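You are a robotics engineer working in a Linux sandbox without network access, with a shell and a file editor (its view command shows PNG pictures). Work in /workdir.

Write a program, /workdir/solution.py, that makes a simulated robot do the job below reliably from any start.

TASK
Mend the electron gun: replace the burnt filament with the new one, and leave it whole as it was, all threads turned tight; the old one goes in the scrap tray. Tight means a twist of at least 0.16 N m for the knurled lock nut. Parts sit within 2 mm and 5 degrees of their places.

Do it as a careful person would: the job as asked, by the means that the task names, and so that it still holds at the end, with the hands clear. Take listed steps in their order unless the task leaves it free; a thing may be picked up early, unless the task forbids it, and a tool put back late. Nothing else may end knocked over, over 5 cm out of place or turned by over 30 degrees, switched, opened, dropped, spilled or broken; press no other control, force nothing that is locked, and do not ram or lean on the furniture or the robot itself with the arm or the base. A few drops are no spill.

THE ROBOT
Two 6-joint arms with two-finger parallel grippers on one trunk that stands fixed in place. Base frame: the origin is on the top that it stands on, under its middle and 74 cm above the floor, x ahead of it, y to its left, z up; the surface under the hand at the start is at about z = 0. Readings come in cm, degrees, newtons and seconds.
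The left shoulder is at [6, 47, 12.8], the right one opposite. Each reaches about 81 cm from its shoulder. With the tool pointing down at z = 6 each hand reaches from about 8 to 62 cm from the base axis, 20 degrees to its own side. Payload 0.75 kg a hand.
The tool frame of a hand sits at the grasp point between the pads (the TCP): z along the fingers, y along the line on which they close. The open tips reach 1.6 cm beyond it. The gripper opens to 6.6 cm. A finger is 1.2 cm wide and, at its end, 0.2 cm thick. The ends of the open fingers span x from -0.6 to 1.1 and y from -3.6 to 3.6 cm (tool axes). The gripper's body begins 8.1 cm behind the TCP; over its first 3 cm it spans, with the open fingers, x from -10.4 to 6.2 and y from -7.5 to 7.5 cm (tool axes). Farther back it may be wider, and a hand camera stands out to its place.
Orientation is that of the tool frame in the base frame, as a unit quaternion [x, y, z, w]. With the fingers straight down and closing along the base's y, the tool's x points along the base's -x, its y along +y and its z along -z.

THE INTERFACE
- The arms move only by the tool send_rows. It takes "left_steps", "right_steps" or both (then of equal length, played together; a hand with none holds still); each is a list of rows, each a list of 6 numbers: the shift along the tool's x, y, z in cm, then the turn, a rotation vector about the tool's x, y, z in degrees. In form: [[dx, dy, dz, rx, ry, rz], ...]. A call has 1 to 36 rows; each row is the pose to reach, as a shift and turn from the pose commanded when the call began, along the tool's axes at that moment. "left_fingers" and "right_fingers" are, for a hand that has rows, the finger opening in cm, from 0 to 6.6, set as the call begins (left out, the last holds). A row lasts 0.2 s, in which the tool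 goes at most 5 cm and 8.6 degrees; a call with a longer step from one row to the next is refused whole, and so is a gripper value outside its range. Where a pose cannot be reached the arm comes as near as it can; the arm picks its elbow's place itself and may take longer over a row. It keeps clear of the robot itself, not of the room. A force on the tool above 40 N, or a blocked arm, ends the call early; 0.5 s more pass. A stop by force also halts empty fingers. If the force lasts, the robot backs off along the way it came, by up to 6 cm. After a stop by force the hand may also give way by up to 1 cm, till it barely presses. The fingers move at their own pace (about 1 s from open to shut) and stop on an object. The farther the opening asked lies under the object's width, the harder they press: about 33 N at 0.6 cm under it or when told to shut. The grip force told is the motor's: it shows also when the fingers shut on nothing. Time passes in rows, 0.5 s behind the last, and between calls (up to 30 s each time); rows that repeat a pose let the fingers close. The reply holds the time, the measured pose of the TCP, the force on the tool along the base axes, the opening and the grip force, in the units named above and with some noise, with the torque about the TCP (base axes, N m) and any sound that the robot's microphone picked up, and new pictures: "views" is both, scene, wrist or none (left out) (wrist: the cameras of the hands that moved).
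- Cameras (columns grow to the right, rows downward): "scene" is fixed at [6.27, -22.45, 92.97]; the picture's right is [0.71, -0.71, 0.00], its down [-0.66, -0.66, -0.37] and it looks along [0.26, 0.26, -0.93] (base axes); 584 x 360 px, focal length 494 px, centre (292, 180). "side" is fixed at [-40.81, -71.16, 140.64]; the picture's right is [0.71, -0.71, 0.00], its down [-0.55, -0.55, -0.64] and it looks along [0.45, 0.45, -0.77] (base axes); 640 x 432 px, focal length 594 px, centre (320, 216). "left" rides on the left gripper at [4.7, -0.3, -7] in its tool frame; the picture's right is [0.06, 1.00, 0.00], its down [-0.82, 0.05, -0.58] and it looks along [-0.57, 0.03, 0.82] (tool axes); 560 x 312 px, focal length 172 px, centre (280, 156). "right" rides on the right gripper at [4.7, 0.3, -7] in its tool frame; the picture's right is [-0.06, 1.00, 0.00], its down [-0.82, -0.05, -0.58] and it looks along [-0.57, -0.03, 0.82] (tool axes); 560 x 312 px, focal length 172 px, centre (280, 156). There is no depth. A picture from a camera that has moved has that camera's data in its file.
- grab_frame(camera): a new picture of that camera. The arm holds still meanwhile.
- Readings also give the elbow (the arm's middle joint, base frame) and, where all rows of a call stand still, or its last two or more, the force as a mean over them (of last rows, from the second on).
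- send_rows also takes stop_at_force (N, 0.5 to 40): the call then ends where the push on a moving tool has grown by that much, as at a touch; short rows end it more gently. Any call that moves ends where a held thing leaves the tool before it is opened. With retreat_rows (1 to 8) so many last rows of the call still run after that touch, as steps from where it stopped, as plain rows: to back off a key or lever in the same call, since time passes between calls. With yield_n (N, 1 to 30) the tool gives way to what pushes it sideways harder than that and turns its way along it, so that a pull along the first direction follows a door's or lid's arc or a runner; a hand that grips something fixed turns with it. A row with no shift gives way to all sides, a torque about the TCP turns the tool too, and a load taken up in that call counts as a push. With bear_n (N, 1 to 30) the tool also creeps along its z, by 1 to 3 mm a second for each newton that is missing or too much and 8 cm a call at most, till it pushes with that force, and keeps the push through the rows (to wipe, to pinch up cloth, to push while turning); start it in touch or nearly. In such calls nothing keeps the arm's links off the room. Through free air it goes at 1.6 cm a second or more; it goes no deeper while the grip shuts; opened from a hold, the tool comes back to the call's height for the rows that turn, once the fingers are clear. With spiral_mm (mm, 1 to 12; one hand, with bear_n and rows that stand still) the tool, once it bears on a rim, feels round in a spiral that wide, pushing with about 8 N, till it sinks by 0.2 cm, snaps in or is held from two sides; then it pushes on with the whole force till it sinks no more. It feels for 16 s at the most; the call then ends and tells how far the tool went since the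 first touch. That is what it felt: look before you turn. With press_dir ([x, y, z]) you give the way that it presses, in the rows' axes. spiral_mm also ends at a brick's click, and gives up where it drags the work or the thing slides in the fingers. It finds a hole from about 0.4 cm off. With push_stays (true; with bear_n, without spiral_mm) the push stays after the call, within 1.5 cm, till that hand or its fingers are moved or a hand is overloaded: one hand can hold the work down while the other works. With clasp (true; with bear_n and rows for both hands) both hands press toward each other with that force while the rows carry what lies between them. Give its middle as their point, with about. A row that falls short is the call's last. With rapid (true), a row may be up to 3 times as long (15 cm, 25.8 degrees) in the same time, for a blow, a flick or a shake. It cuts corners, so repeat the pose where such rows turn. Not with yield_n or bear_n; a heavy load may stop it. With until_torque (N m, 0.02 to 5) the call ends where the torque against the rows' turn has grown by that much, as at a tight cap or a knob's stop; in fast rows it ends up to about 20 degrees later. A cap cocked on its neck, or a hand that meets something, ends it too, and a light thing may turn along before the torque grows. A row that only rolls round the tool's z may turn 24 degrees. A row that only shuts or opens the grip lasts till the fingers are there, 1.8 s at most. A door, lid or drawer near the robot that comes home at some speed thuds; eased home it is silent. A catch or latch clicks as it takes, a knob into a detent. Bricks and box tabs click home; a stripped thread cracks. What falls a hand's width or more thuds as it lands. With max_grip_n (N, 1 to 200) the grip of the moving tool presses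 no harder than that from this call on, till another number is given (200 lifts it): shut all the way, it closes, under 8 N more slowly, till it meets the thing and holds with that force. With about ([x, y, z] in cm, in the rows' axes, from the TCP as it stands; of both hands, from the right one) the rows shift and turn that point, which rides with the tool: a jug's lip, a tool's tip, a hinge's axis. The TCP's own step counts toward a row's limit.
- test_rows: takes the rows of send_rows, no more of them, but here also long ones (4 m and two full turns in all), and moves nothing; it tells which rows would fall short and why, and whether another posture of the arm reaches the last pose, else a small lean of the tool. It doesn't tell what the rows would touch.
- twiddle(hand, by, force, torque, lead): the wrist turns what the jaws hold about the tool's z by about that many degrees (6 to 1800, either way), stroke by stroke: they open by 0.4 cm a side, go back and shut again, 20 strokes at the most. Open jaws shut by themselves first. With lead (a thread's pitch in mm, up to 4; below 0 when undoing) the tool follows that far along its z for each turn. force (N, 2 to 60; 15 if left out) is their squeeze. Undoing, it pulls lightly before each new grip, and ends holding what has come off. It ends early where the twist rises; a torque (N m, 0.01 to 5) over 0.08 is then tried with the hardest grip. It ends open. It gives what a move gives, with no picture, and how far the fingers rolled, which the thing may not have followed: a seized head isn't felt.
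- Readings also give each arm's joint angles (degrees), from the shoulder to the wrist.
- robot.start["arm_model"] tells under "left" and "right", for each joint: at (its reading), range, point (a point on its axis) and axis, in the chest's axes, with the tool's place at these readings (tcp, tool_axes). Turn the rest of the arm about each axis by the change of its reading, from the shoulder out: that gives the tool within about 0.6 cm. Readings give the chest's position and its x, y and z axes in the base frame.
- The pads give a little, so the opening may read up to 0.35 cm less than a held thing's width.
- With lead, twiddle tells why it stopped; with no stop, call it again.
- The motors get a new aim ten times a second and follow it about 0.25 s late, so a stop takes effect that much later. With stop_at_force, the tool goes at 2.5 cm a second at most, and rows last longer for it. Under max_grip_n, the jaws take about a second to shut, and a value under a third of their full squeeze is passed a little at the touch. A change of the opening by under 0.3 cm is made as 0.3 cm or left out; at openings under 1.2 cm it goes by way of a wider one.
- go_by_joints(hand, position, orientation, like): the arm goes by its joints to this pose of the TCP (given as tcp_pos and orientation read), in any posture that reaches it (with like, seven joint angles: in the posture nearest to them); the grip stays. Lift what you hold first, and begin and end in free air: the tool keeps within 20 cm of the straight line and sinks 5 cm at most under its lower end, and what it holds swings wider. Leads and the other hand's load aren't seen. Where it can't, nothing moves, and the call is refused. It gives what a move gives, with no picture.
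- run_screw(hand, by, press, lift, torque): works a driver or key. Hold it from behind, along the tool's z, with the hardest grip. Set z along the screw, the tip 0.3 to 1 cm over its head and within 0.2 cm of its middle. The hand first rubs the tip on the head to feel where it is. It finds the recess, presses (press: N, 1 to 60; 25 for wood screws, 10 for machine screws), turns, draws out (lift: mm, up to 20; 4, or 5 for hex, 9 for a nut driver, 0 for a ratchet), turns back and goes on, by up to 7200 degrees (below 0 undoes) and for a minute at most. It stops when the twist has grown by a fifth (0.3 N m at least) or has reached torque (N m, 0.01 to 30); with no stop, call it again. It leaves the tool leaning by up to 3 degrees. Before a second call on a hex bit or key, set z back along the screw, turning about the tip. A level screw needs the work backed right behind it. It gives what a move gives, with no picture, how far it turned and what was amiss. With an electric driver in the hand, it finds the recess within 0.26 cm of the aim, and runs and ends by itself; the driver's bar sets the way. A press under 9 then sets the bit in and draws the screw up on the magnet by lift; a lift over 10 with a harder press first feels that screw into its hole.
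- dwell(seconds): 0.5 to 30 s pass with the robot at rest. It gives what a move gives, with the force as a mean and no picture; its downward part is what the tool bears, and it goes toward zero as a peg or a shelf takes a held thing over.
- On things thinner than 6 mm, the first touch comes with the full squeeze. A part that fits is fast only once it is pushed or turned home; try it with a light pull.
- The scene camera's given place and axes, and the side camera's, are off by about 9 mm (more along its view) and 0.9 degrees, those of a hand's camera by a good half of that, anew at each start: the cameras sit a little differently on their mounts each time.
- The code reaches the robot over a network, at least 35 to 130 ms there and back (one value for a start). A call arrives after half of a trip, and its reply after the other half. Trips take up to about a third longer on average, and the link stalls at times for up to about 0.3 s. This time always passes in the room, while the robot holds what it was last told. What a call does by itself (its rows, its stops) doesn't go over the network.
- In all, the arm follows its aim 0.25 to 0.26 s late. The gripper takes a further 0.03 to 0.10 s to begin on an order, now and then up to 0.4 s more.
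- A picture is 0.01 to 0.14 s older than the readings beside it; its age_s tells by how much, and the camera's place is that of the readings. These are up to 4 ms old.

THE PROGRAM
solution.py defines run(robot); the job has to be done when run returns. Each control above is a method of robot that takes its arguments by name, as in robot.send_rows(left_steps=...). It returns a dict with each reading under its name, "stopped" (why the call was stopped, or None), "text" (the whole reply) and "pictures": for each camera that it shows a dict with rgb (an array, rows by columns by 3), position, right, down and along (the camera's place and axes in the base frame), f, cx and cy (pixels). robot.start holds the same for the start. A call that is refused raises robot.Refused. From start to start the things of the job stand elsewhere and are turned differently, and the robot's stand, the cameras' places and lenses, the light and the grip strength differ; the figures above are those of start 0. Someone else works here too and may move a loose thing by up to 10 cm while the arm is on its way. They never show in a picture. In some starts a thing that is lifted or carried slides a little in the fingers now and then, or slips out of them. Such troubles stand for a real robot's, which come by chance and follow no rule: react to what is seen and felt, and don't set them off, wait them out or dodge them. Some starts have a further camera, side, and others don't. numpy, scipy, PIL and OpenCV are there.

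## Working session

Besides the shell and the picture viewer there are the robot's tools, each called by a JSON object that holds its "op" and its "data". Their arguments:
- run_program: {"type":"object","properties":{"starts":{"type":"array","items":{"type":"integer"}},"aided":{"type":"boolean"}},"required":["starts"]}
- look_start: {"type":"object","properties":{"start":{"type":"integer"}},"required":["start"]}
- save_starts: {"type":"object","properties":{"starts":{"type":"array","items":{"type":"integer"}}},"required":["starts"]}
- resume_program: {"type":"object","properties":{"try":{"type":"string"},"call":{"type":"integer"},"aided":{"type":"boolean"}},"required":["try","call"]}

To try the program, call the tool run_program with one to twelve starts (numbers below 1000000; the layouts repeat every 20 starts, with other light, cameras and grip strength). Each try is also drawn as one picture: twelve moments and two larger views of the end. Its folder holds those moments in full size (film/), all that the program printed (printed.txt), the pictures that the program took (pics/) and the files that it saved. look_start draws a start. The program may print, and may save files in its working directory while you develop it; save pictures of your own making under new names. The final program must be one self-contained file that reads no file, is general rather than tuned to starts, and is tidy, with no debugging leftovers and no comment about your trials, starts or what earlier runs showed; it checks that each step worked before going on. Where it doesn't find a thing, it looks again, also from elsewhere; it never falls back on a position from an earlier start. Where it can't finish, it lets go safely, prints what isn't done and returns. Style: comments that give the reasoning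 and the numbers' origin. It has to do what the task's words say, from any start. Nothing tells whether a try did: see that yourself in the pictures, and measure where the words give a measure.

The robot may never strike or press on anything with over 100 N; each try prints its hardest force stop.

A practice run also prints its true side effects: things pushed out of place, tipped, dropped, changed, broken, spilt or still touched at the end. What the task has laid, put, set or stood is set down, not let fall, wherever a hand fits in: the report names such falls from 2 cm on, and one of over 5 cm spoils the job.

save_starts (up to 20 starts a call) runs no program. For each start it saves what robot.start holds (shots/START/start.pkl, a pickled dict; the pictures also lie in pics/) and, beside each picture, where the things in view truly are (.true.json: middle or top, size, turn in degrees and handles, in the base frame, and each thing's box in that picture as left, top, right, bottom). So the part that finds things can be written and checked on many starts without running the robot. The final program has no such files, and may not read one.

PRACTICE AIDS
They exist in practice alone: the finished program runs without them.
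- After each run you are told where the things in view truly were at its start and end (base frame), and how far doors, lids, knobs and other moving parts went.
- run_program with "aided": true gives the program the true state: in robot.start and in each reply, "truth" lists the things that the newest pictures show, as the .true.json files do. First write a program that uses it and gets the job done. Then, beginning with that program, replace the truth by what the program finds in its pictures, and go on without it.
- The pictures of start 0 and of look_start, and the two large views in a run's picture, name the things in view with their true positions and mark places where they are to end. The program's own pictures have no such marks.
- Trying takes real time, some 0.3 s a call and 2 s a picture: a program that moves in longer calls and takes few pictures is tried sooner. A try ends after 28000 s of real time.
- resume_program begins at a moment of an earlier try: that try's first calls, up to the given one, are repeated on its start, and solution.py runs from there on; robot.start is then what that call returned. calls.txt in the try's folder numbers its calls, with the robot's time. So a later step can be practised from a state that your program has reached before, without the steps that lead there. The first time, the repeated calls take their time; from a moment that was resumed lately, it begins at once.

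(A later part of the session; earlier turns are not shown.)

View /tmp/sc0.png

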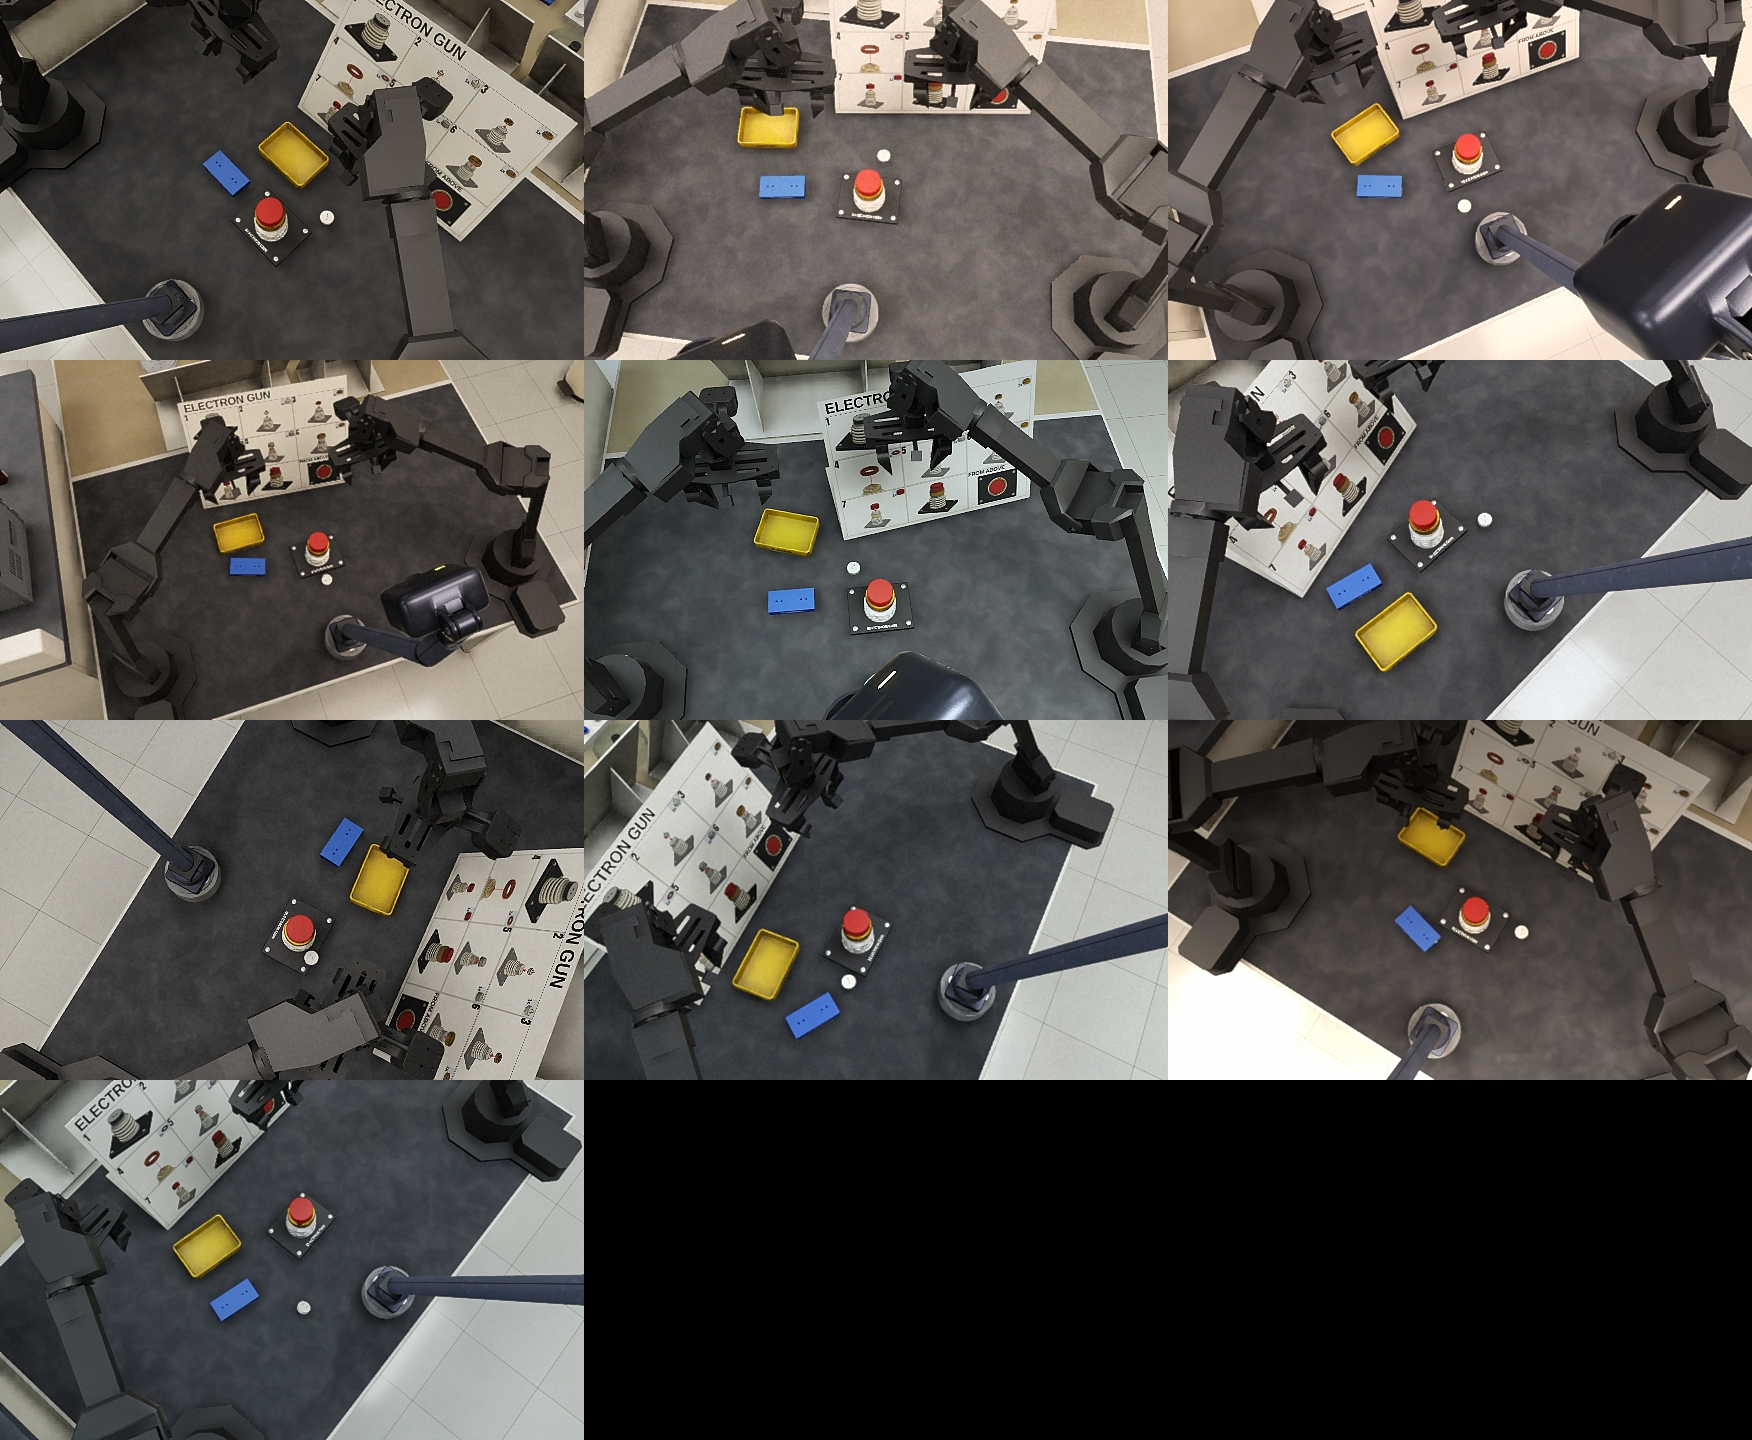

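View /tmp/sc1.png

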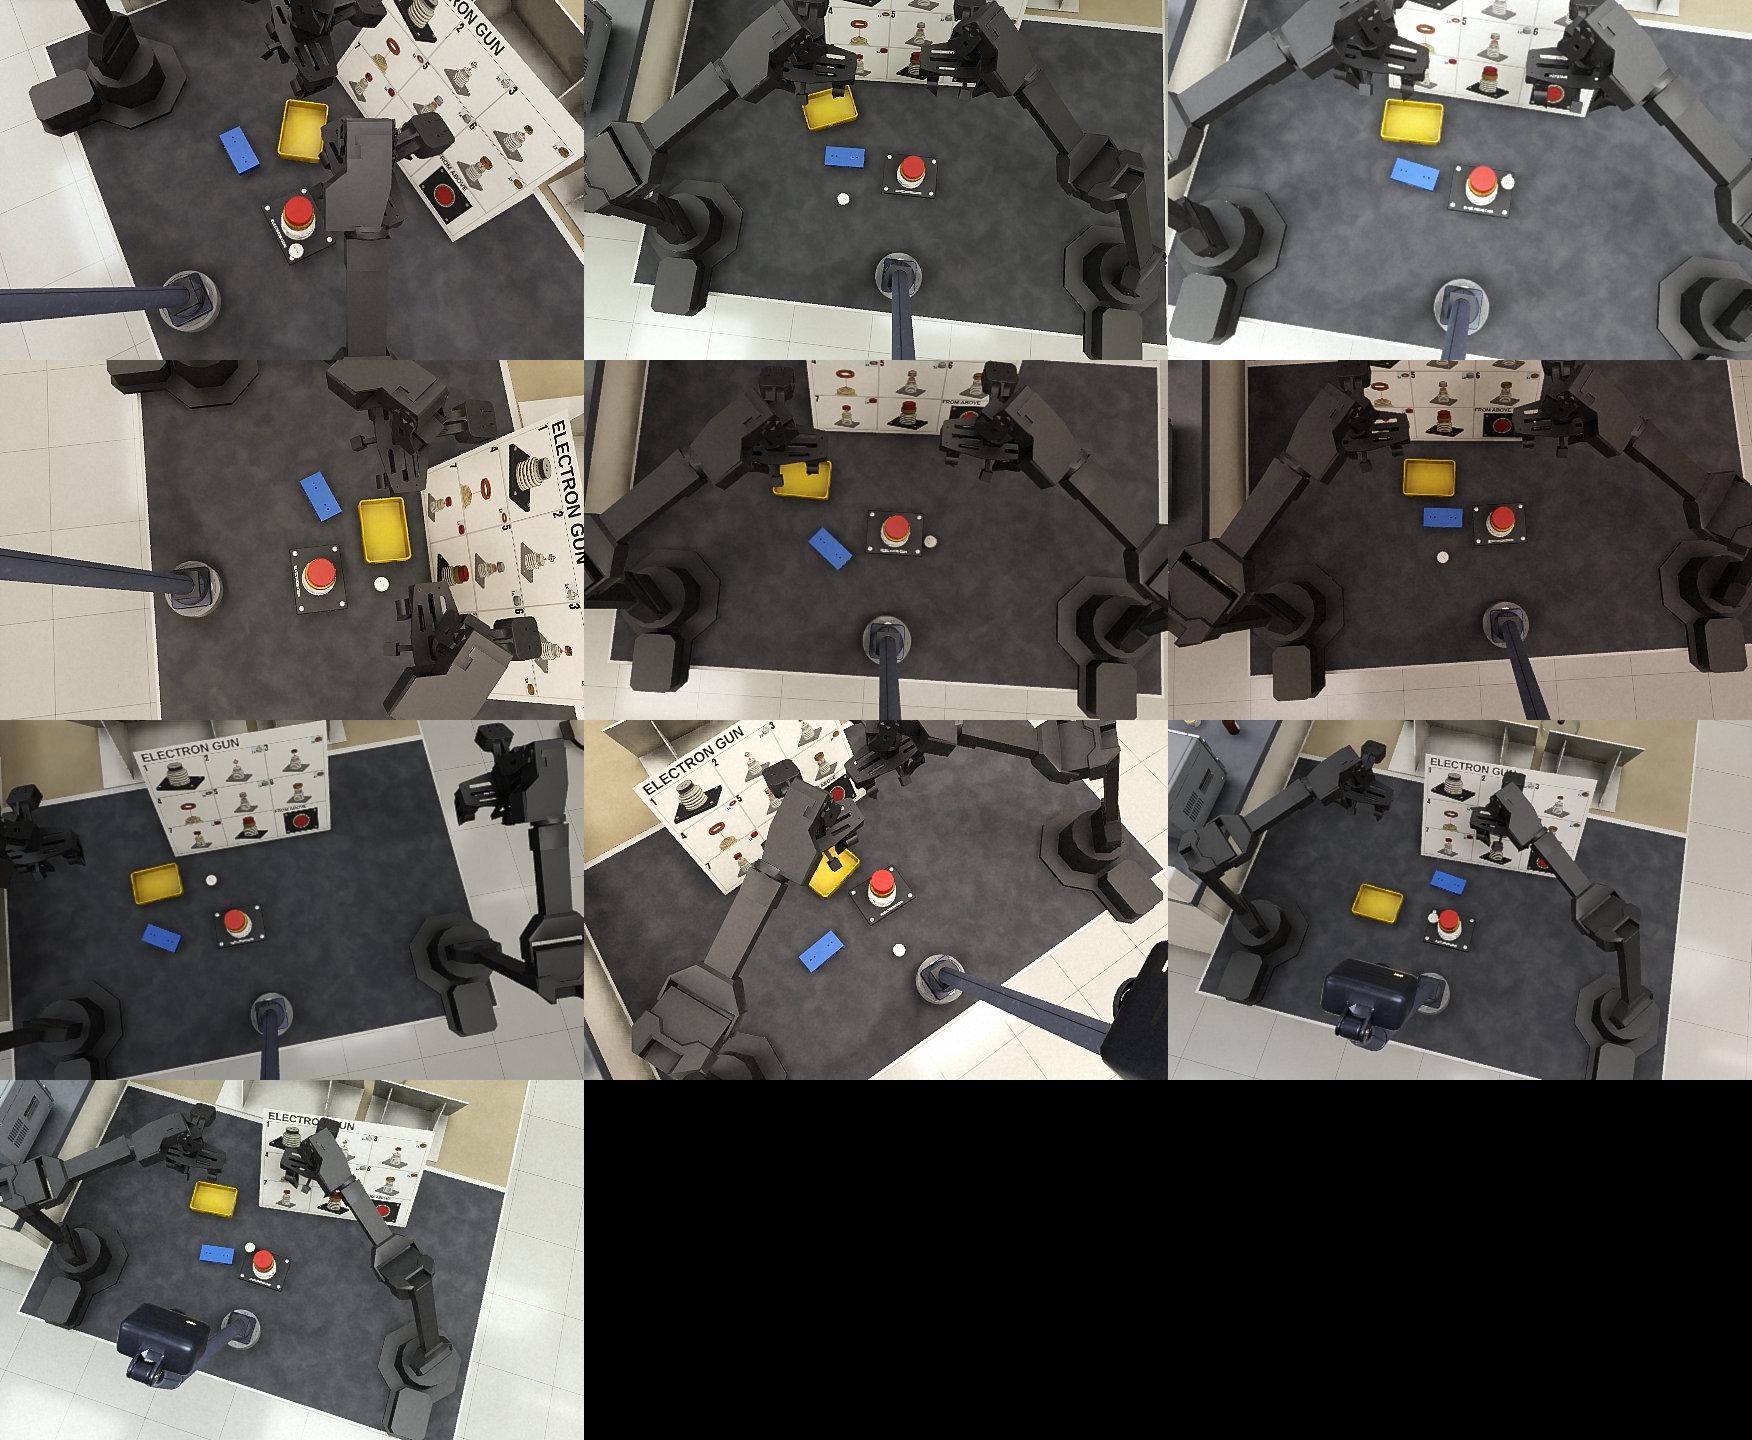

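```bash
cd /workdir; mkdir -p dev; cat > dev/lib0.py <<'E'
import numpy as np, json, pickle
from scipy.spatial.transform import Rotation as Rot
from PIL import Image
DOWN = np.array([[-1.,0,0],[0,1,0],[0,0,-1]])
def Rz(a): return Rot.from_euler('z',a,degrees=True).as_matrix()
def Ry(a): return Rot.from_euler('y',a,degrees=True).as_matrix()
def Rx(a): return Rot.from_euler('x',a,degrees=True).as_matrix()
class Arm:
    def __init__(s, robot, side):
        s.r=robot; s.side=side; s.take(robot.start); s.cp=s.p.copy(); s.cR=s.R.copy()
    def take(s, rep):
        s.rep=rep; k=s.side
        s.p=np.array(rep[k+'_tcp_pos'],float); s.R=Rot.from_quat(rep[k+'_orientation']).as_matrix()
        s.f=np.array(rep[k+'_force']); s.w=rep[k+'_width']; s.q=np.array(rep[k+'_joint angles'])
    def go(s, p, R=None, step=2.5, astep=7, hold=2, fingers=None, **kw):
        p=np.array(p,float); R=s.cR if R is None else R
        while True:
            d=s.cR.T@(p-s.cp); rv=Rot.from_matrix(s.cR.T@R).as_rotvec(degrees=True)
            n=int(max(1,np.ceil(np.linalg.norm(d)/step),np.ceil(np.linalg.norm(rv)/astep)))
            m=min(n,36-hold)
            rows=[list(np.r_[d,rv]*(i+1)/n) for i in range(m)]
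            if m==n: rows+= [rows[-1]]*hold
            a={s.side+'_steps':[[float(x) for x in r] for r in rows]}
            if fingers is not None: a[s.side+'_fingers']=fingers
            rep=s.r.send_rows(**a,**kw); s.take(rep)
            s.cp=s.cp+s.cR@np.array(rows[-1][:3]); s.cR=s.cR@Rot.from_rotvec(rows[-1][3:],degrees=True).as_matrix()
            if m==n or rep['stopped']: return rep
    def show(s,tag=''):
        print(tag, 't',s.rep['t'],'cmd',s.cp.round(2),'p',s.p.round(2),'dR',Rot.from_matrix(s.R@s.cR.T).as_rotvec(degrees=True).round(1),'f',s.f,'w',s.w,'q',s.q,'stop',s.rep['stopped'])
    def pic(s):
        return s.r.grab_frame(camera=s.side)['pictures'][s.side]
E
cat > /tmp/body.py <<'E'
def run(robot):
    L=Arm(robot,'left'); A=Arm(robot,'right')
    print(robot.start['truth'] if 'truth' in robot.start else None)
    L.go([25,35,28]); L.show()
    R=Ry(-19)@DOWN
    n=np.array([-0.81,0,0.59]); u=np.array([0.59,0,0.81]); c=np.array([55.2,-6,13.3])
    for v in (9,-1,-10):
        for y in (13,0,-13):
            tgt=c+u*v+np.array([0,y,0])
            cam=tgt+n*15-u*(-3)*0
            p=cam-R@np.array([4.7,0.3,-7])
            rep=A.go(p,R); A.show()
            A.pic()
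    print(rep['text'])
    A.go([30,-10,25],DOWN)
    for pos,yaw in (([20,-.5,16],0),([23,-.5,14],0),([31.5,-6.7,8],0),([29,-6.7,5],0)):
        A.go([A.cp[0],A.cp[1],18]); A.go([pos[0],pos[1],18]); A.go(pos,DOWN); A.show(); A.pic()
    A.go([29,-6.7,20]); A.go([25,-30,25])
    rep=robot.grab_frame(camera='scene'); print(rep['text']); print(rep.keys())
E
cat dev/lib0.py /tmp/body.py > solution.py
```

```text
(no output)
```

{"op": "run_program", "data": {"starts": [0], "aided": true}}

```text
start 0: the program ran to its end; ended at 51 s after 39 calls; force stops 0; side effects: none; picture: runs/002_start0/film.png
truly, at the start (base frame, cm): new filament middle [31.5, -6.7, 1.5], turned -143.0 degrees; dust cap middle [23.0, -0.5, 9.3], turned -90.0 degrees; knurled lock nut middle [23.0, -0.5, 7.3], turned -90.0 degrees; scrap top [36.1, 7.0, 0.4], turned -90.0 degrees; leaflet middle [55.2, -6.0, 13.3], turned -88.0 degrees; filament holder middle [24.0, 13.5, 0.8], turned -91.0 degrees; scrap tray middle [36.1, 7.0, 1.3], turned -90.0 degrees
truly, at the end (base frame, cm): new filament middle [31.5, -6.7, 1.5], turned -143.0 degrees; dust cap middle [23.0, -0.5, 9.3], turned -90.0 degrees; knurled lock nut middle [23.0, -0.5, 7.3], turned -90.0 degrees; scrap top [36.1, 7.0, 0.4], turned -90.0 degrees; filament holder middle [24.0, 13.5, 0.8], turned -91.0 degrees; scrap tray middle [36.1, 7.0, 1.3], turned -90.0 degrees; curing box door middle [45.7, 73.9, 25.2], turned to 0.0 degrees (shut 0.0, open 110.0)
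truly, parts that move: curing box door turns from 0 (shut) to 110 (open) degrees: 0 at the start, 0 to 0 on the way, 0 at the end
32.46  24.82] dR [-0.2 15.3  0.3] f [7.  4.9 4. ] w 6.6 q [24.7 -1.9  0.  88.5 -1.6 90.1 24.3] stop None
 t 12.1 cmd [49.18  6.7  16.25] p [31.01 -6.83 18.53] dR [-0.5 14.8  0.4] f [ -5.8 -10.1  -2.7] w 6.6 q [59.7 21.9  0.  68.1 -3.9 88.4 59.2] stop None
 t 14.3 cmd [49.18 -6.3  16.25] p [ 31.12 -19.47  18.34] dR [-0.6 14.9  0.1] f [4.9 7.1 2.1] w 6.6 q [49.5  1.6  0.  96.7 -3.5 79.5 49.7] stop None
 t 16.6 cmd [ 49.18 -19.3   16.25] p [ 31.29 -32.59  18.69] dR [-0.1 14.8  0.3] f [5.3 4.2 2.2] w 6.6 q [ 31.1 -14.5   0.  113.6  -2.2  77.5  31.2] stop None
 t 20.0 cmd [43.87  6.7   8.96] p [24.06 -7.01 12.86] dR [-0.6 14.6  0.2] f [-3.4 -8.8 -1.4] w 6.6 q [67.7 16.6  0.  87.  -4.4 75.2 68.3] stop None
 t 22.2 cmd [43.87 -6.3   8.96] p [ 24.05 -19.68  12.74] dR [-0.6 14.5  0.2] f [3.1 6.7 0.8] w 6.6 q [ 59.1  -3.8   0.  114.2  -4.4  67.8  60.2] stop None
 t 24.4 cmd [ 43.87 -19.3    8.96] p [ 24.33 -32.56  13.01] dR [ 0.1 14.4  0.4] f [4.  4.7 0.4] w 6.6 q [ 40.7 -23.1   0.  132.2  -3.1  67.4  41.5] stop None
t: 24.4
left_tcp_pos: [24.88, 35.07, 27.87]
left_orientation: [0.001, 1.0, 0.005, -0.007]
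left_force: [2.0, -2.1, 1.5]
left_mean force: [1.42, -1.58, 1.15]
left_ft_torque: [-0.01, -0.03, 0.06]
left_width: 6.6
left_grip_force: 0.1
left_joint angles: [32.4, -24.2, 0.0, 104.1, 0.0, 101.1, 32.2]
left_elbow: [0.19, 50.7, 42.6]
right_tcp_pos: [24.33, -32.56, 13.01]
right_orientation: [-0.003, 0.999, 0.001, 0.04]
right_force: [4.0, 4.7, 0.4]
right_mean force: [3.52, 4.29, 1.09]
right_ft_torque: [0.0, -0.1, -0.08]
right_width: 6.6
right_grip_force: 0.1
right_joint angles: [40.7, -23.1, 0.0, 132.2, -3.1, 67.4, 41.5]
right_elbow: [1.19, -51.09, 42.69]
right joints allow a turn about the tool's z of: [130.0, -210.0]
chest position: [-0.01, -0.0, 12.79]
chest axes: [[1.0, 0.0, 0.0], [0.0, 1.0, 0.0], [0.0, 0.0, 1.0]]
 t 32.3 cmd [20.  -0.5 16. ] p [  2.99 -13.85  25.52] dR [-0.7 13.6  0.2] f [1.  6.2 3.1] w 6.6 q [87.1 -4.7  0.  91.3 13.7 94.7 87.8] stop None
 t 36.5 cmd [23.  -0.5 14. ] p [  5.38 -13.92  22.99] dR [-0.7 13.8 -0.1] f [1.2 6.5 3. ] w 6.6 q [82.9 -4.4  0.  96.  13.7 90.9 82.9] stop None
 t 41.6 cmd [31.5 -6.7  8. ] p [ 12.16 -20.2   15.46] dR [-0.  13.7  0.3] f [0.8 1.  2.7] w 6.6 q [ 67.9 -10.9   0.  117.4  12.9  79.1  64.5] stop None
 t 46.8 cmd [29.  -6.7  5. ] p [  9.11 -20.27  13.15] dR [-0.  13.6  0.3] f [1.1 0.8 2.8] w 6.6 q [ 73.7 -11.5   0.  122.6  13.6  73.3  68.9] stop None
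taken
dict_keys(['stopped', 'text', 'taken', 'truth', 'pictures'])
```

```bash
cd /workdir; ls runs/002_start0 runs/002_start0/pics; head -c 3500 runs/002_start0/printed.txt; head -30 runs/002_start0/calls.txt | cut -c1-300
```

```text
runs/002_start0:
calls.txt
film
film.png
pics
printed.txt
solution.py

runs/002_start0/pics:
000_left.json
000_left.png
000_right.json
000_right.png
000_scene.json
000_scene.png
000_side.json
000_side.png
003_right.json
003_right.png
006_right.json
006_right.png
008_right.json
008_right.png
011_right.json
011_right.png
013_right.json
013_right.png
015_right.json
015_right.png
018_right.json
018_right.png
020_right.json
020_right.png
022_right.json
022_right.png
028_right.json
028_right.png
033_right.json
033_right.png
038_right.json
038_right.png
043_right.json
043_right.png
046_scene.json
046_scene.png
[{'name': 'new filament', 'centre': [31.5, -6.7, 1.5], 'size': [2.6, 2.6, 3.0], 'yaw': -143.0, 'tilt': 0, 'foot_top_z': [0.0, 3.0]}, {'name': 'dust cap', 'centre': [23.0, -0.5, 9.3], 'size': [4.7, 4.7, 2.1], 'yaw': -90.0, 'tilt': 0, 'foot_top_z': [8.2, 10.3]}, {'name': 'knurled lock nut', 'centre': [23.0, -0.5, 7.3], 'size': [5.4, 5.4, 1.8], 'yaw': -90.0, 'tilt': 0, 'foot_top_z': [6.4, 8.2]}, {'name': 'scrap', 'top': [36.1, 7.0, 0.4], 'size': [11.4, 7.9], 'yaw': -90.0}, {'name': 'leaflet', 'centre': [55.2, -6.0, 13.3], 'size': [42.0, 19.3, 26.5], 'yaw': -88.0, 'tilt': 0, 'foot_top_z': [0.0, 26.5]}, {'name': 'filament holder', 'centre': [24.0, 13.5, 0.8], 'size': [9.0, 4.4, 1.6], 'yaw': -91.0, 'tilt': 0, 'foot_top_z': [0.0, 1.6]}, {'name': 'scrap tray', 'centre': [36.1, 7.0, 1.3], 'size': [12.0, 8.5, 2.6], 'yaw': -90.0, 'tilt': 0, 'foot_top_z': [0.0, 2.6]}]
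 t 2.8 cmd [25. 35. 28.] p [24.98 34.93 27.96] dR [-0.6 -0.2  0. ] f [ 3.1 -4.   4.8] w 6.6 q [ 3.250e+01 -2.400e+01  0.000e+00  1.038e+02 -1.000e-01  1.010e+02
  3.230e+01] stop None
 t 4.1 cmd [55.08  6.7  24.35] p [38.7  -6.46 24.99] dR [-0.5 15.   0.3] f [-4.4 -4.7 -1.4] w 6.6 q [ 52.4  45.1   0.   14.6  -3.9 118.2  50.1] stop None
 t 6.5 cmd [55.08 -6.3  24.35] p [ 39.04 -19.29  24.51] dR [-0.6 15.2  0.1] f [7.4 8.  4.6] w 6.6 q [41.4 12.9  0.  70.  -2.9 94.7 40.8] stop None
 t 8.7 cmd [ 55.08 -19.3   24.35] p [ 38.99 -32.46  24.82] dR [-0.2 15.3  0.3] f [7.  4.9 4. ] w 6.6 q [24.7 -1.9  0.  88.5 -1.6 90.1 24.3] stop None
 t 12.1 cmd [49.18  6.7  16.25] p [31.01 -6.83 18.53] dR [-0.5 14.8  0.4] f [ -5.8 -10.1  -2.7] w 6.6 q [59.7 21.9  0.  68.1 -3.9 88.4 59.2] stop None
 t 14.3 cmd [49.18 -6.3  16.25] p [ 31.12 -19.47  18.34] dR [-0.6 14.9  0.1] f [4.9 7.1 2.1] w 6.6 q [49.5  1.6  0.  96.7 -3.5 79.5 49.7] stop None
 t 16.6 cmd [ 49.18 -19.3   16.25] p [ 31.29 -32.59  18.69] dR [-0.1 14.8  0.3] f [5.3 4.2 2.2] w 6.6 q [ 31.1 -14.5   0.  113.6  -2.2  77.5  31.2] stop None
 t 20.0 cmd [43.87  6.7   8.96] p [24.06 -7.01 12.86] dR [-0.6 14.6  0.2] f [-3.4 -8.8 -1.4] w 6.6 q [67.7 16.6  0.  87.  -4.4 75.2 68.3] stop None
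 t 22.2 cmd [43.87 -6.3   8.96] p [ 24.05 -19.68  12.74] dR [-0.6 14.5  0.2] f [3.1 6.7 0.8] w 6.6 q [ 59.1  -3.8   0.  114.2  -4.4  67.8  60.2] stop None
 t 24.4 cmd [ 43.87 -19.3    8.96] p [ 24.33 -32.56  13.01] dR [ 0.1 14.4  0.4] f [4.  4.7 0.4] w 6.6 q [ 40.7 -23.1   0.  132.2  -3.1  67.4  41.5] stop None
t: 24.4
left_tcp_pos: [24.88, 35.07, 27.87]
left_orientation: [0.001, 1.0, 0.005, -0.007]
left_force: [2.0, -2.1, 1.5]
left_mean force: [1.42, -1.58, 1.15]
left_ft_torque: [-0.01, -0.03, 0.06]
left_width: 6.6
left_grip_force: 0.1
left_joint angles: [32.4, -24.2, 0.0, 104.1, 0.0, 101.1, 32.2]
left_elbow: [0.19, 50.7, 42.6]
right_tcp_pos: [24.33, -32.56, 13.01]
right_orientation: [-0.003, 0.999, 0.001, 0.04]
right_force: [4.0, 4.7, 0.4]
right_mean force: [3.52, 4.29, 1.09]
right_ft_torque: [0.0, -0.1, -0.08]
right_width: 6.6
right_grip_force: 0.1
right_joint angles: [40.7, -23.1, 0.0, 132.2, -3.1, 67.4, 41.5]
right_elbow: [1.19, -51.09, 42.69]
right joints allow a turn about the tool's z of: [130.0, -210.0]
chest position: [-0.01, -0.0, 12.79]
chest axes: [[1.0, 0.0, 0.0], [0.0, 1.0, 0.0], [0.0, 0.0, 1.0]]
 t 32.3 cmd [20.  -0.5 16. ] p [  2.99 -13.85  25.52] dR [-0.7 13.6  0.2] f [1.  6.2 3.1] w 6.6 q [87.1 -4.7  0.  91.3 13.7 94.7 87.8] stop None
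 t 36.5 cmd [23.  -0.5 14. ] p [  5.38 -13.92  22.99] dR [-0.7 13.8 -0.1] f [1.2 6.5 3. ] w 6.6 q [82.9 -4.4  0.  96.1 2.8 s send_rows
2 4.1 s send_rows
3 4.2 s grab_frame
4 6.5 s send_rows
5 6.5 s grab_frame
6 8.7 s send_rows
7 8.7 s grab_frame
8 12.1 s send_rows
9 12.2 s grab_frame
10 14.3 s send_rows
11 14.4 s grab_frame
12 16.6 s send_rows
13 16.6 s grab_frame
14 20.0 s send_rows
15 20.0 s grab_frame
16 22.2 s send_rows
17 22.2 s grab_frame
18 24.4 s send_rows
19 24.5 s grab_frame
20 27.4 s send_rows
21 29.0 s send_rows
22 31.2 s send_rows
23 32.3 s send_rows
24 32.4 s grab_frame
25 33.6 s send_rows
26 34.9 s send_rows
27 36.5 s send_rows
28 36.5 s grab_frame
29 37.9 s send_rows
30 39.8 s send_rows
```

View /workdir/runs/002_start0/film.png

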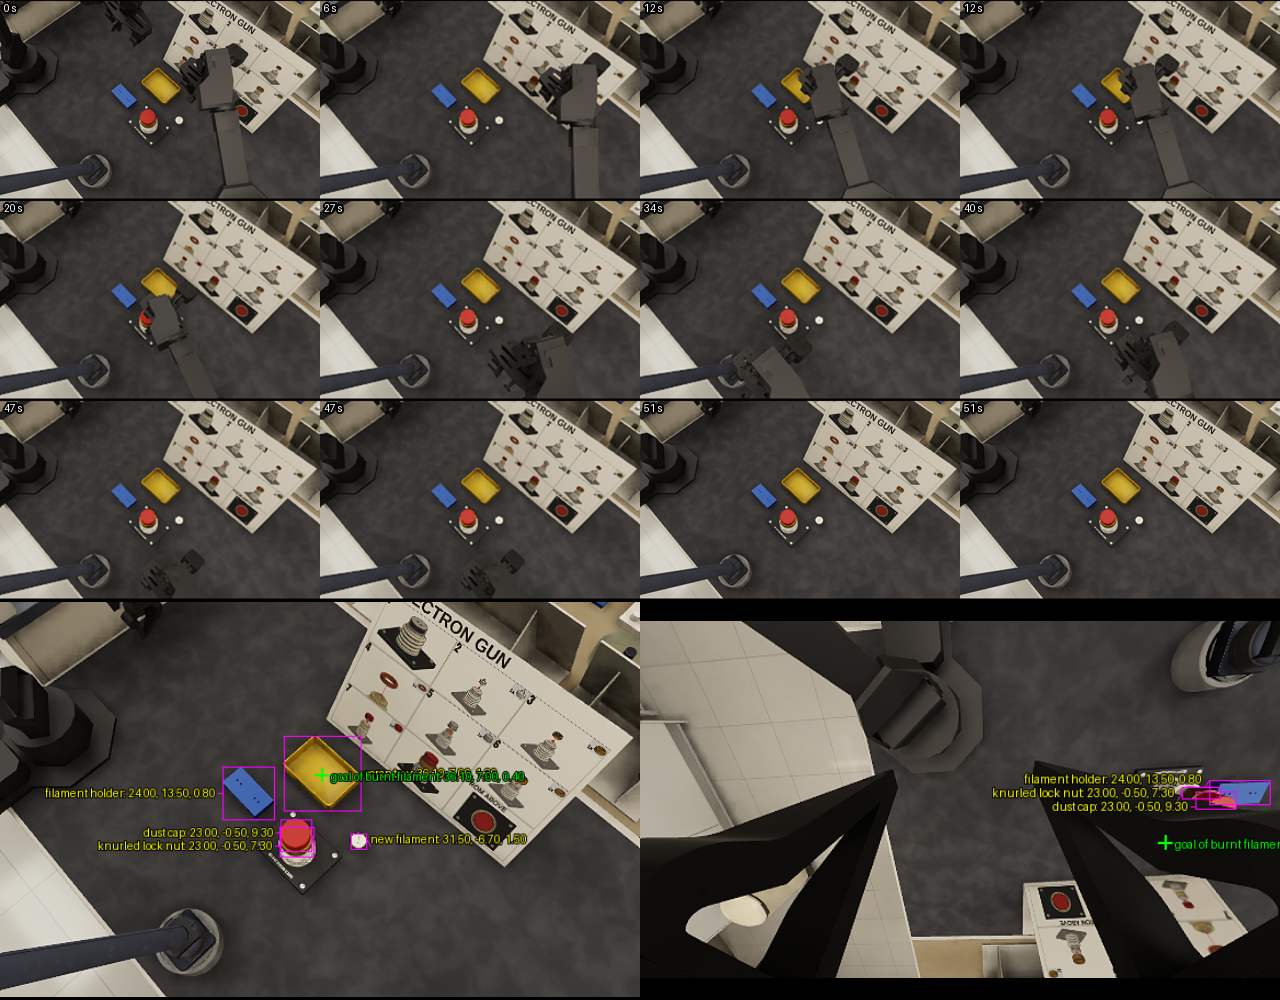

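```bash
cd /workdir; python3 - <<'E'
import re
s=open('dev/lib0.py').read()
s=s.replace("            if m==n or rep['stopped']: return rep","""            if np.linalg.norm(s.p-s.cp)>1.5 or rep['stopped']:
                print('SHORT',rep['text'], list(rep.keys())); s.cp=s.p.copy(); s.cR=s.R.copy(); return rep
            if m==n: return rep""")
s="import numpy as np\nnp.set_printoptions(suppress=True,linewidth=200)\n"+s
open('dev/lib0.py','w').write(s)
E
cat > /tmp/body.py <<'E'
def run(robot):
    L=Arm(robot,'left'); A=Arm(robot,'right')
    L.go([25,35,28]); L.show()
    R=Ry(-25)@DOWN
    A.go([33,-11,24],R)
    n=np.array([-0.81,0,0.59]); u=np.array([0.59,0,0.81]); c=np.array([55.2,-6,13.3])
    for v,ys in ((7,(-13,0,13)),(-2,(13,0,-13)),(-9,(-13,0,13))):
        for y in ys:
            tgt=c+u*v+np.array([0,y,0])
            cam=tgt+n*15
            p=cam-R@np.array([4.7,0.3,-7])
            rep=A.go(p,R); A.show()
            A.pic()
    A.go([36,-6,20],R)
    A.go([30,-10,20],DOWN)
    for pos,yaw in (([20,-.5,16],0),([23,-.5,14],0),([31.5,-6.7,8],0),([30,-6.7,5],0)):
        A.go([A.cp[0],A.cp[1],18]); A.go([pos[0],pos[1],18]); A.go(pos,DOWN); A.show(); A.pic()
    A.go([29,-6.7,20]); A.go([25,-30,25])
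    rep=robot.grab_frame(camera='scene')
E
cat dev/lib0.py /tmp/body.py > solution.py
```

```text
(no output)
```

{"op": "run_program", "data": {"starts": [0], "aided": true}}

```text
start 0: the program ran to its end; ended at 49 s after 41 calls; force stops 0; side effects: none; picture: runs/003_start0/film.png
truly, at the start (base frame, cm): new filament middle [31.5, -6.7, 1.5], turned -143.0 degrees; dust cap middle [23.0, -0.5, 9.3], turned -90.0 degrees; knurled lock nut middle [23.0, -0.5, 7.3], turned -90.0 degrees; scrap top [36.1, 7.0, 0.4], turned -90.0 degrees; leaflet middle [55.2, -6.0, 13.3], turned -88.0 degrees; filament holder middle [24.0, 13.5, 0.8], turned -91.0 degrees; scrap tray middle [36.1, 7.0, 1.3], turned -90.0 degrees
truly, at the end (base frame, cm): new filament middle [31.5, -6.7, 1.5], turned -143.0 degrees; dust cap middle [23.0, -0.5, 9.3], turned -90.0 degrees; knurled lock nut middle [23.0, -0.5, 7.3], turned -90.0 degrees; scrap top [36.1, 7.0, 0.4], turned -90.0 degrees; filament holder middle [24.0, 13.5, 0.8], turned -91.0 degrees; scrap tray middle [36.1, 7.0, 1.3], turned -90.0 degrees; leaflet middle [55.2, -6.0, 13.3], turned -88.0 degrees; curing box door middle [45.7, 73.9, 25.2], turned to 0.0 degrees (shut 0.0, open 110.0)
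truly, parts that move: curing box door turns from 0 (shut) to 110 (open) degrees: 0 at the start, 0 to 0 on the way, 0 at the end
p [ 49.02 -18.98  15.45] dR [-0.4  0.6 -0.4] f [9.2 7.9 0.9] w 6.6 q [ 39.   18.8   0.   82.1 -17.7  61.3  45.4] stop None
 t 16.3 cmd [ 44.96 -19.3   10.5 ] p [ 44.97 -19.34   9.87] dR [-0.5  0.4 -0.5] f [6.6 6.  1.1] w 6.6 q [ 42.3  15.9   0.   97.7 -21.9  50.3  54.3] stop None
 t 18.5 cmd [44.96 -6.3  10.5 ] p [44.86 -6.48 10.3 ] dR [-0.6 -0.1 -0.1] f [-7.1 -9.3 -1.7] w 6.6 q [ 53.3  33.3   0.   68.6 -22.5  64.7  60.6] stop None
SHORT t: 20.1
left_tcp_pos: [24.9, 35.03, 27.87]
left_orientation: [0.001, 1.0, 0.005, -0.007]
left_force: [1.9, -1.8, 0.9]
left_ft_torque: [0.01, -0.07, 0.08]
left_width: 6.6
left_grip_force: 0.1
left_joint angles: [32.4, -24.1, 0.0, 104.1, -0.1, 101.1, 32.2]
left_elbow: [0.2, 50.7, 42.59]
right_tcp_pos: [45.07, 2.71, 10.32]
right_orientation: [0.003, 0.976, -0.004, 0.219]
right_force: [-4.9, -6.7, 1.1]
right_ft_torque: [0.09, -0.08, -0.07]
right_width: 6.6
right_grip_force: 0.1
right_joint angles: [58.5, 61.9, 0.0, 15.1, -21.6, 89.6, 56.4]
right_elbow: [21.29, -22.0, 21.71]
right hand out of reach, approached as far as the arm can: row 5 (row 5: the arm is stretched; short by 1.8 cm and 0.0 degrees)
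right joints allow a turn about the tool's z of: [120.0, -230.0]
chest position: [-0.01, -0.0, 12.79]
chest axes: [[1.0, 0.0, 0.0], [0.0, 1.0, 0.0], [0.0, 0.0, 1.0]] ['stopped', 'text', 't', 'left_tcp_pos', 'left_orientation', 'left_force', 'left_ft_torque', 'left_width', 'left_grip_force', 'left_joint angles', 'left_elbow', 'right_tcp_pos', 'right_orientation', 'right_force', 'right_ft_torque', 'right_width', 'right_grip_force', 'right_joint angles', 'right_elbow', 'right hand out of reach, approached as far as the arm can', "right joints allow a turn about the tool's z of", 'chest position', 'chest axes', 'truth', 'pictures']
 t 20.1 cmd [45.07  2.71 10.32] p [45.07  2.71 10.32] dR [0. 0. 0.] f [-4.9 -6.7  1.1] w 6.6 q [ 58.5  61.9   0.   15.1 -21.6  89.6  56.4] stop None
 t 29.1 cmd [20.  -0.5 16. ] p [19.95 -0.45 16.26] dR [ 0.3 -0.6  0.3] f [1.  2.7 2.9] w 6.6 q [73.5 25.9  0.  66.  -0.4 87.6 73. ] stop None
 t 33.0 cmd [23.  -0.5 14. ] p [22.9  -0.48 14.32] dR [ 0.5 -0.6  0.2] f [0.3 2.3 3.4] w 6.6 q [70.2 28.1  0.  66.1 -0.4 85.2 70. ] stop None
 t 38.2 cmd [31.5 -6.7  8. ] p [31.61 -6.44  8.35] dR [ 0.5 -0.6  0.2] f [1.  1.2 3.3] w 6.6 q [57.8 27.   0.  79.4 -0.2 72.8 57.6] stop None
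 t 43.3 cmd [30.  -6.7  5. ] p [30.15 -6.4   5.49] dR [ 0.6 -0.6  0.3] f [1.  1.4 2.9] w 6.6 q [59.3 27.5  0.  84.4 -0.2 67.3 59.1] stop None
```

```bash
cd /workdir; grep -v '^left\|^right\|^chest' runs/003_start0/printed.txt | cut -c1-220; cat > dev/mont.py <<'E'
import sys,glob
from PIL import Image, ImageDraw
def mont(files,out,cols=3,scale=1,crop=None,rot=0,labels=None):
    ims=[]
    for k,f in enumerate(files):
        i=Image.open(f).convert('RGB') if isinstance(f,str) else Image.fromarray(f)
        if crop: i=i.crop(crop)
        if rot: i=i.rotate(rot,expand=True)
        if scale!=1: i=i.resize((int(i.width*scale),int(i.height*scale)),Image.BICUBIC)
        ImageDraw.Draw(i).text((2,2),labels[k] if labels else (f.split('/')[-1] if isinstance(f,str) else str(k)),fill=(0,255,0))
        ims.append(i)
    w=max(i.width for i in ims);h=max(i.height for i in ims)
    W=Image.new('RGB',(w*min(cols,len(ims)),h*((len(ims)+cols-1)//cols)))
    for j,i in enumerate(ims): W.paste(i,((j%cols)*w,(j//cols)*h))
    W.save(out)
E
python3 -c "
import sys;sys.path.insert(0,'dev');from mont import *
f=sorted(glob.glob('runs/003_start0/pics/*_right.png'));print(f)
mont(f[1:10],'/tmp/m.png',3,2,(140,0,420,250),180)
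mont(f[10:],'/tmp/m2.png',2,1.5)"
```

```text
 t 2.8 cmd [25. 35. 28.] p [24.98 34.93 27.96] dR [-0.6 -0.2  0. ] f [ 3.1 -4.   4.8] w 6.6 q [ 32.5 -24.    0.  103.8  -0.1 101.   32.3] stop None
 t 7.5 cmd [ 54.4  -19.3   23.46] p [ 54.27 -19.4   23.35] dR [0.3 0.4 0.1] f [-12.1  -7.2  -5.2] w 6.6 q [ 34.5  26.8   0.   54.4 -13.6  78.3  34.8] stop None
SHORT t: 8.9
 t 8.9 cmd [ 54.23 -11.72  23.32] p [ 54.23 -11.72  23.32] dR [0. 0. 0.] f [-8.5 -7.3 -3.4] w 6.6 q [ 41.3  46.7   0.   18.7 -15.6  95.3  36.9] stop None
SHORT t: 9.8
 t 9.8 cmd [ 54.27 -11.63  23.36] p [ 54.27 -11.63  23.36] dR [0. 0. 0.] f [-5.7 -6.  -2.3] w 6.6 q [ 41.4  47.8   0.   16.5 -15.7  96.3  37. ] stop None
SHORT t: 10.6
 t 10.6 cmd [ 53.85 -10.62  22.77] p [ 53.85 -10.62  22.77] dR [0. 0. 0.] f [1.3 2.4 0.8] w 6.6 q [ 42.5  48.5   0.   16.4 -16.   95.8  37.8] stop None
 t 12.4 cmd [49.09 -6.3  16.17] p [49.07 -6.14 14.79] dR [-0.9  0.9 -0.1] f [12.7 14.   2.4] w 6.6 q [ 49.7  40.4   0.   47.2 -19.2  77.6  51.2] stop None
 t 14.7 cmd [ 49.09 -19.3   16.17] p [ 49.02 -18.98  15.45] dR [-0.4  0.6 -0.4] f [9.2 7.9 0.9] w 6.6 q [ 39.   18.8   0.   82.1 -17.7  61.3  45.4] stop None
 t 16.3 cmd [ 44.96 -19.3   10.5 ] p [ 44.97 -19.34   9.87] dR [-0.5  0.4 -0.5] f [6.6 6.  1.1] w 6.6 q [ 42.3  15.9   0.   97.7 -21.9  50.3  54.3] stop None
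 t 18.5 cmd [44.96 -6.3  10.5 ] p [44.86 -6.48 10.3 ] dR [-0.6 -0.1 -0.1] f [-7.1 -9.3 -1.7] w 6.6 q [ 53.3  33.3   0.   68.6 -22.5  64.7  60.6] stop None
SHORT t: 20.1
 t 20.1 cmd [45.07  2.71 10.32] p [45.07  2.71 10.32] dR [0. 0. 0.] f [-4.9 -6.7  1.1] w 6.6 q [ 58.5  61.9   0.   15.1 -21.6  89.6  56.4] stop None
 t 29.1 cmd [20.  -0.5 16. ] p [19.95 -0.45 16.26] dR [ 0.3 -0.6  0.3] f [1.  2.7 2.9] w 6.6 q [73.5 25.9  0.  66.  -0.4 87.6 73. ] stop None
 t 33.0 cmd [23.  -0.5 14. ] p [22.9  -0.48 14.32] dR [ 0.5 -0.6  0.2] f [0.3 2.3 3.4] w 6.6 q [70.2 28.1  0.  66.1 -0.4 85.2 70. ] stop None
 t 38.2 cmd [31.5 -6.7  8. ] p [31.61 -6.44  8.35] dR [ 0.5 -0.6  0.2] f [1.  1.2 3.3] w 6.6 q [57.8 27.   0.  79.4 -0.2 72.8 57.6] stop None
 t 43.3 cmd [30.  -6.7  5. ] p [30.15 -6.4   5.49] dR [ 0.6 -0.6  0.3] f [1.  1.4 2.9] w 6.6 q [59.3 27.5  0.  84.4 -0.2 67.3 59.1] stop None
['runs/003_start0/pics/000_right.png', 'runs/003_start0/pics/005_right.png', 'runs/003_start0/pics/007_right.png', 'runs/003_start0/pics/009_right.png', 'runs/003_start0/pics/011_right.png', 'runs/003_start0/pics/013_right.png', 'runs/003_start0/pics/016_right.png', 'runs/003_start0/pics/018_right.png', 'runs/003_start0/pics/020_right.png', 'runs/003_start0/pics/023_right.png', 'runs/003_start0/pics/030_right.png', 'runs/003_start0/pics/035_right.png', 'runs/003_start0/pics/040_right.png', 'runs/003_start0/pics/045_right.png']
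```

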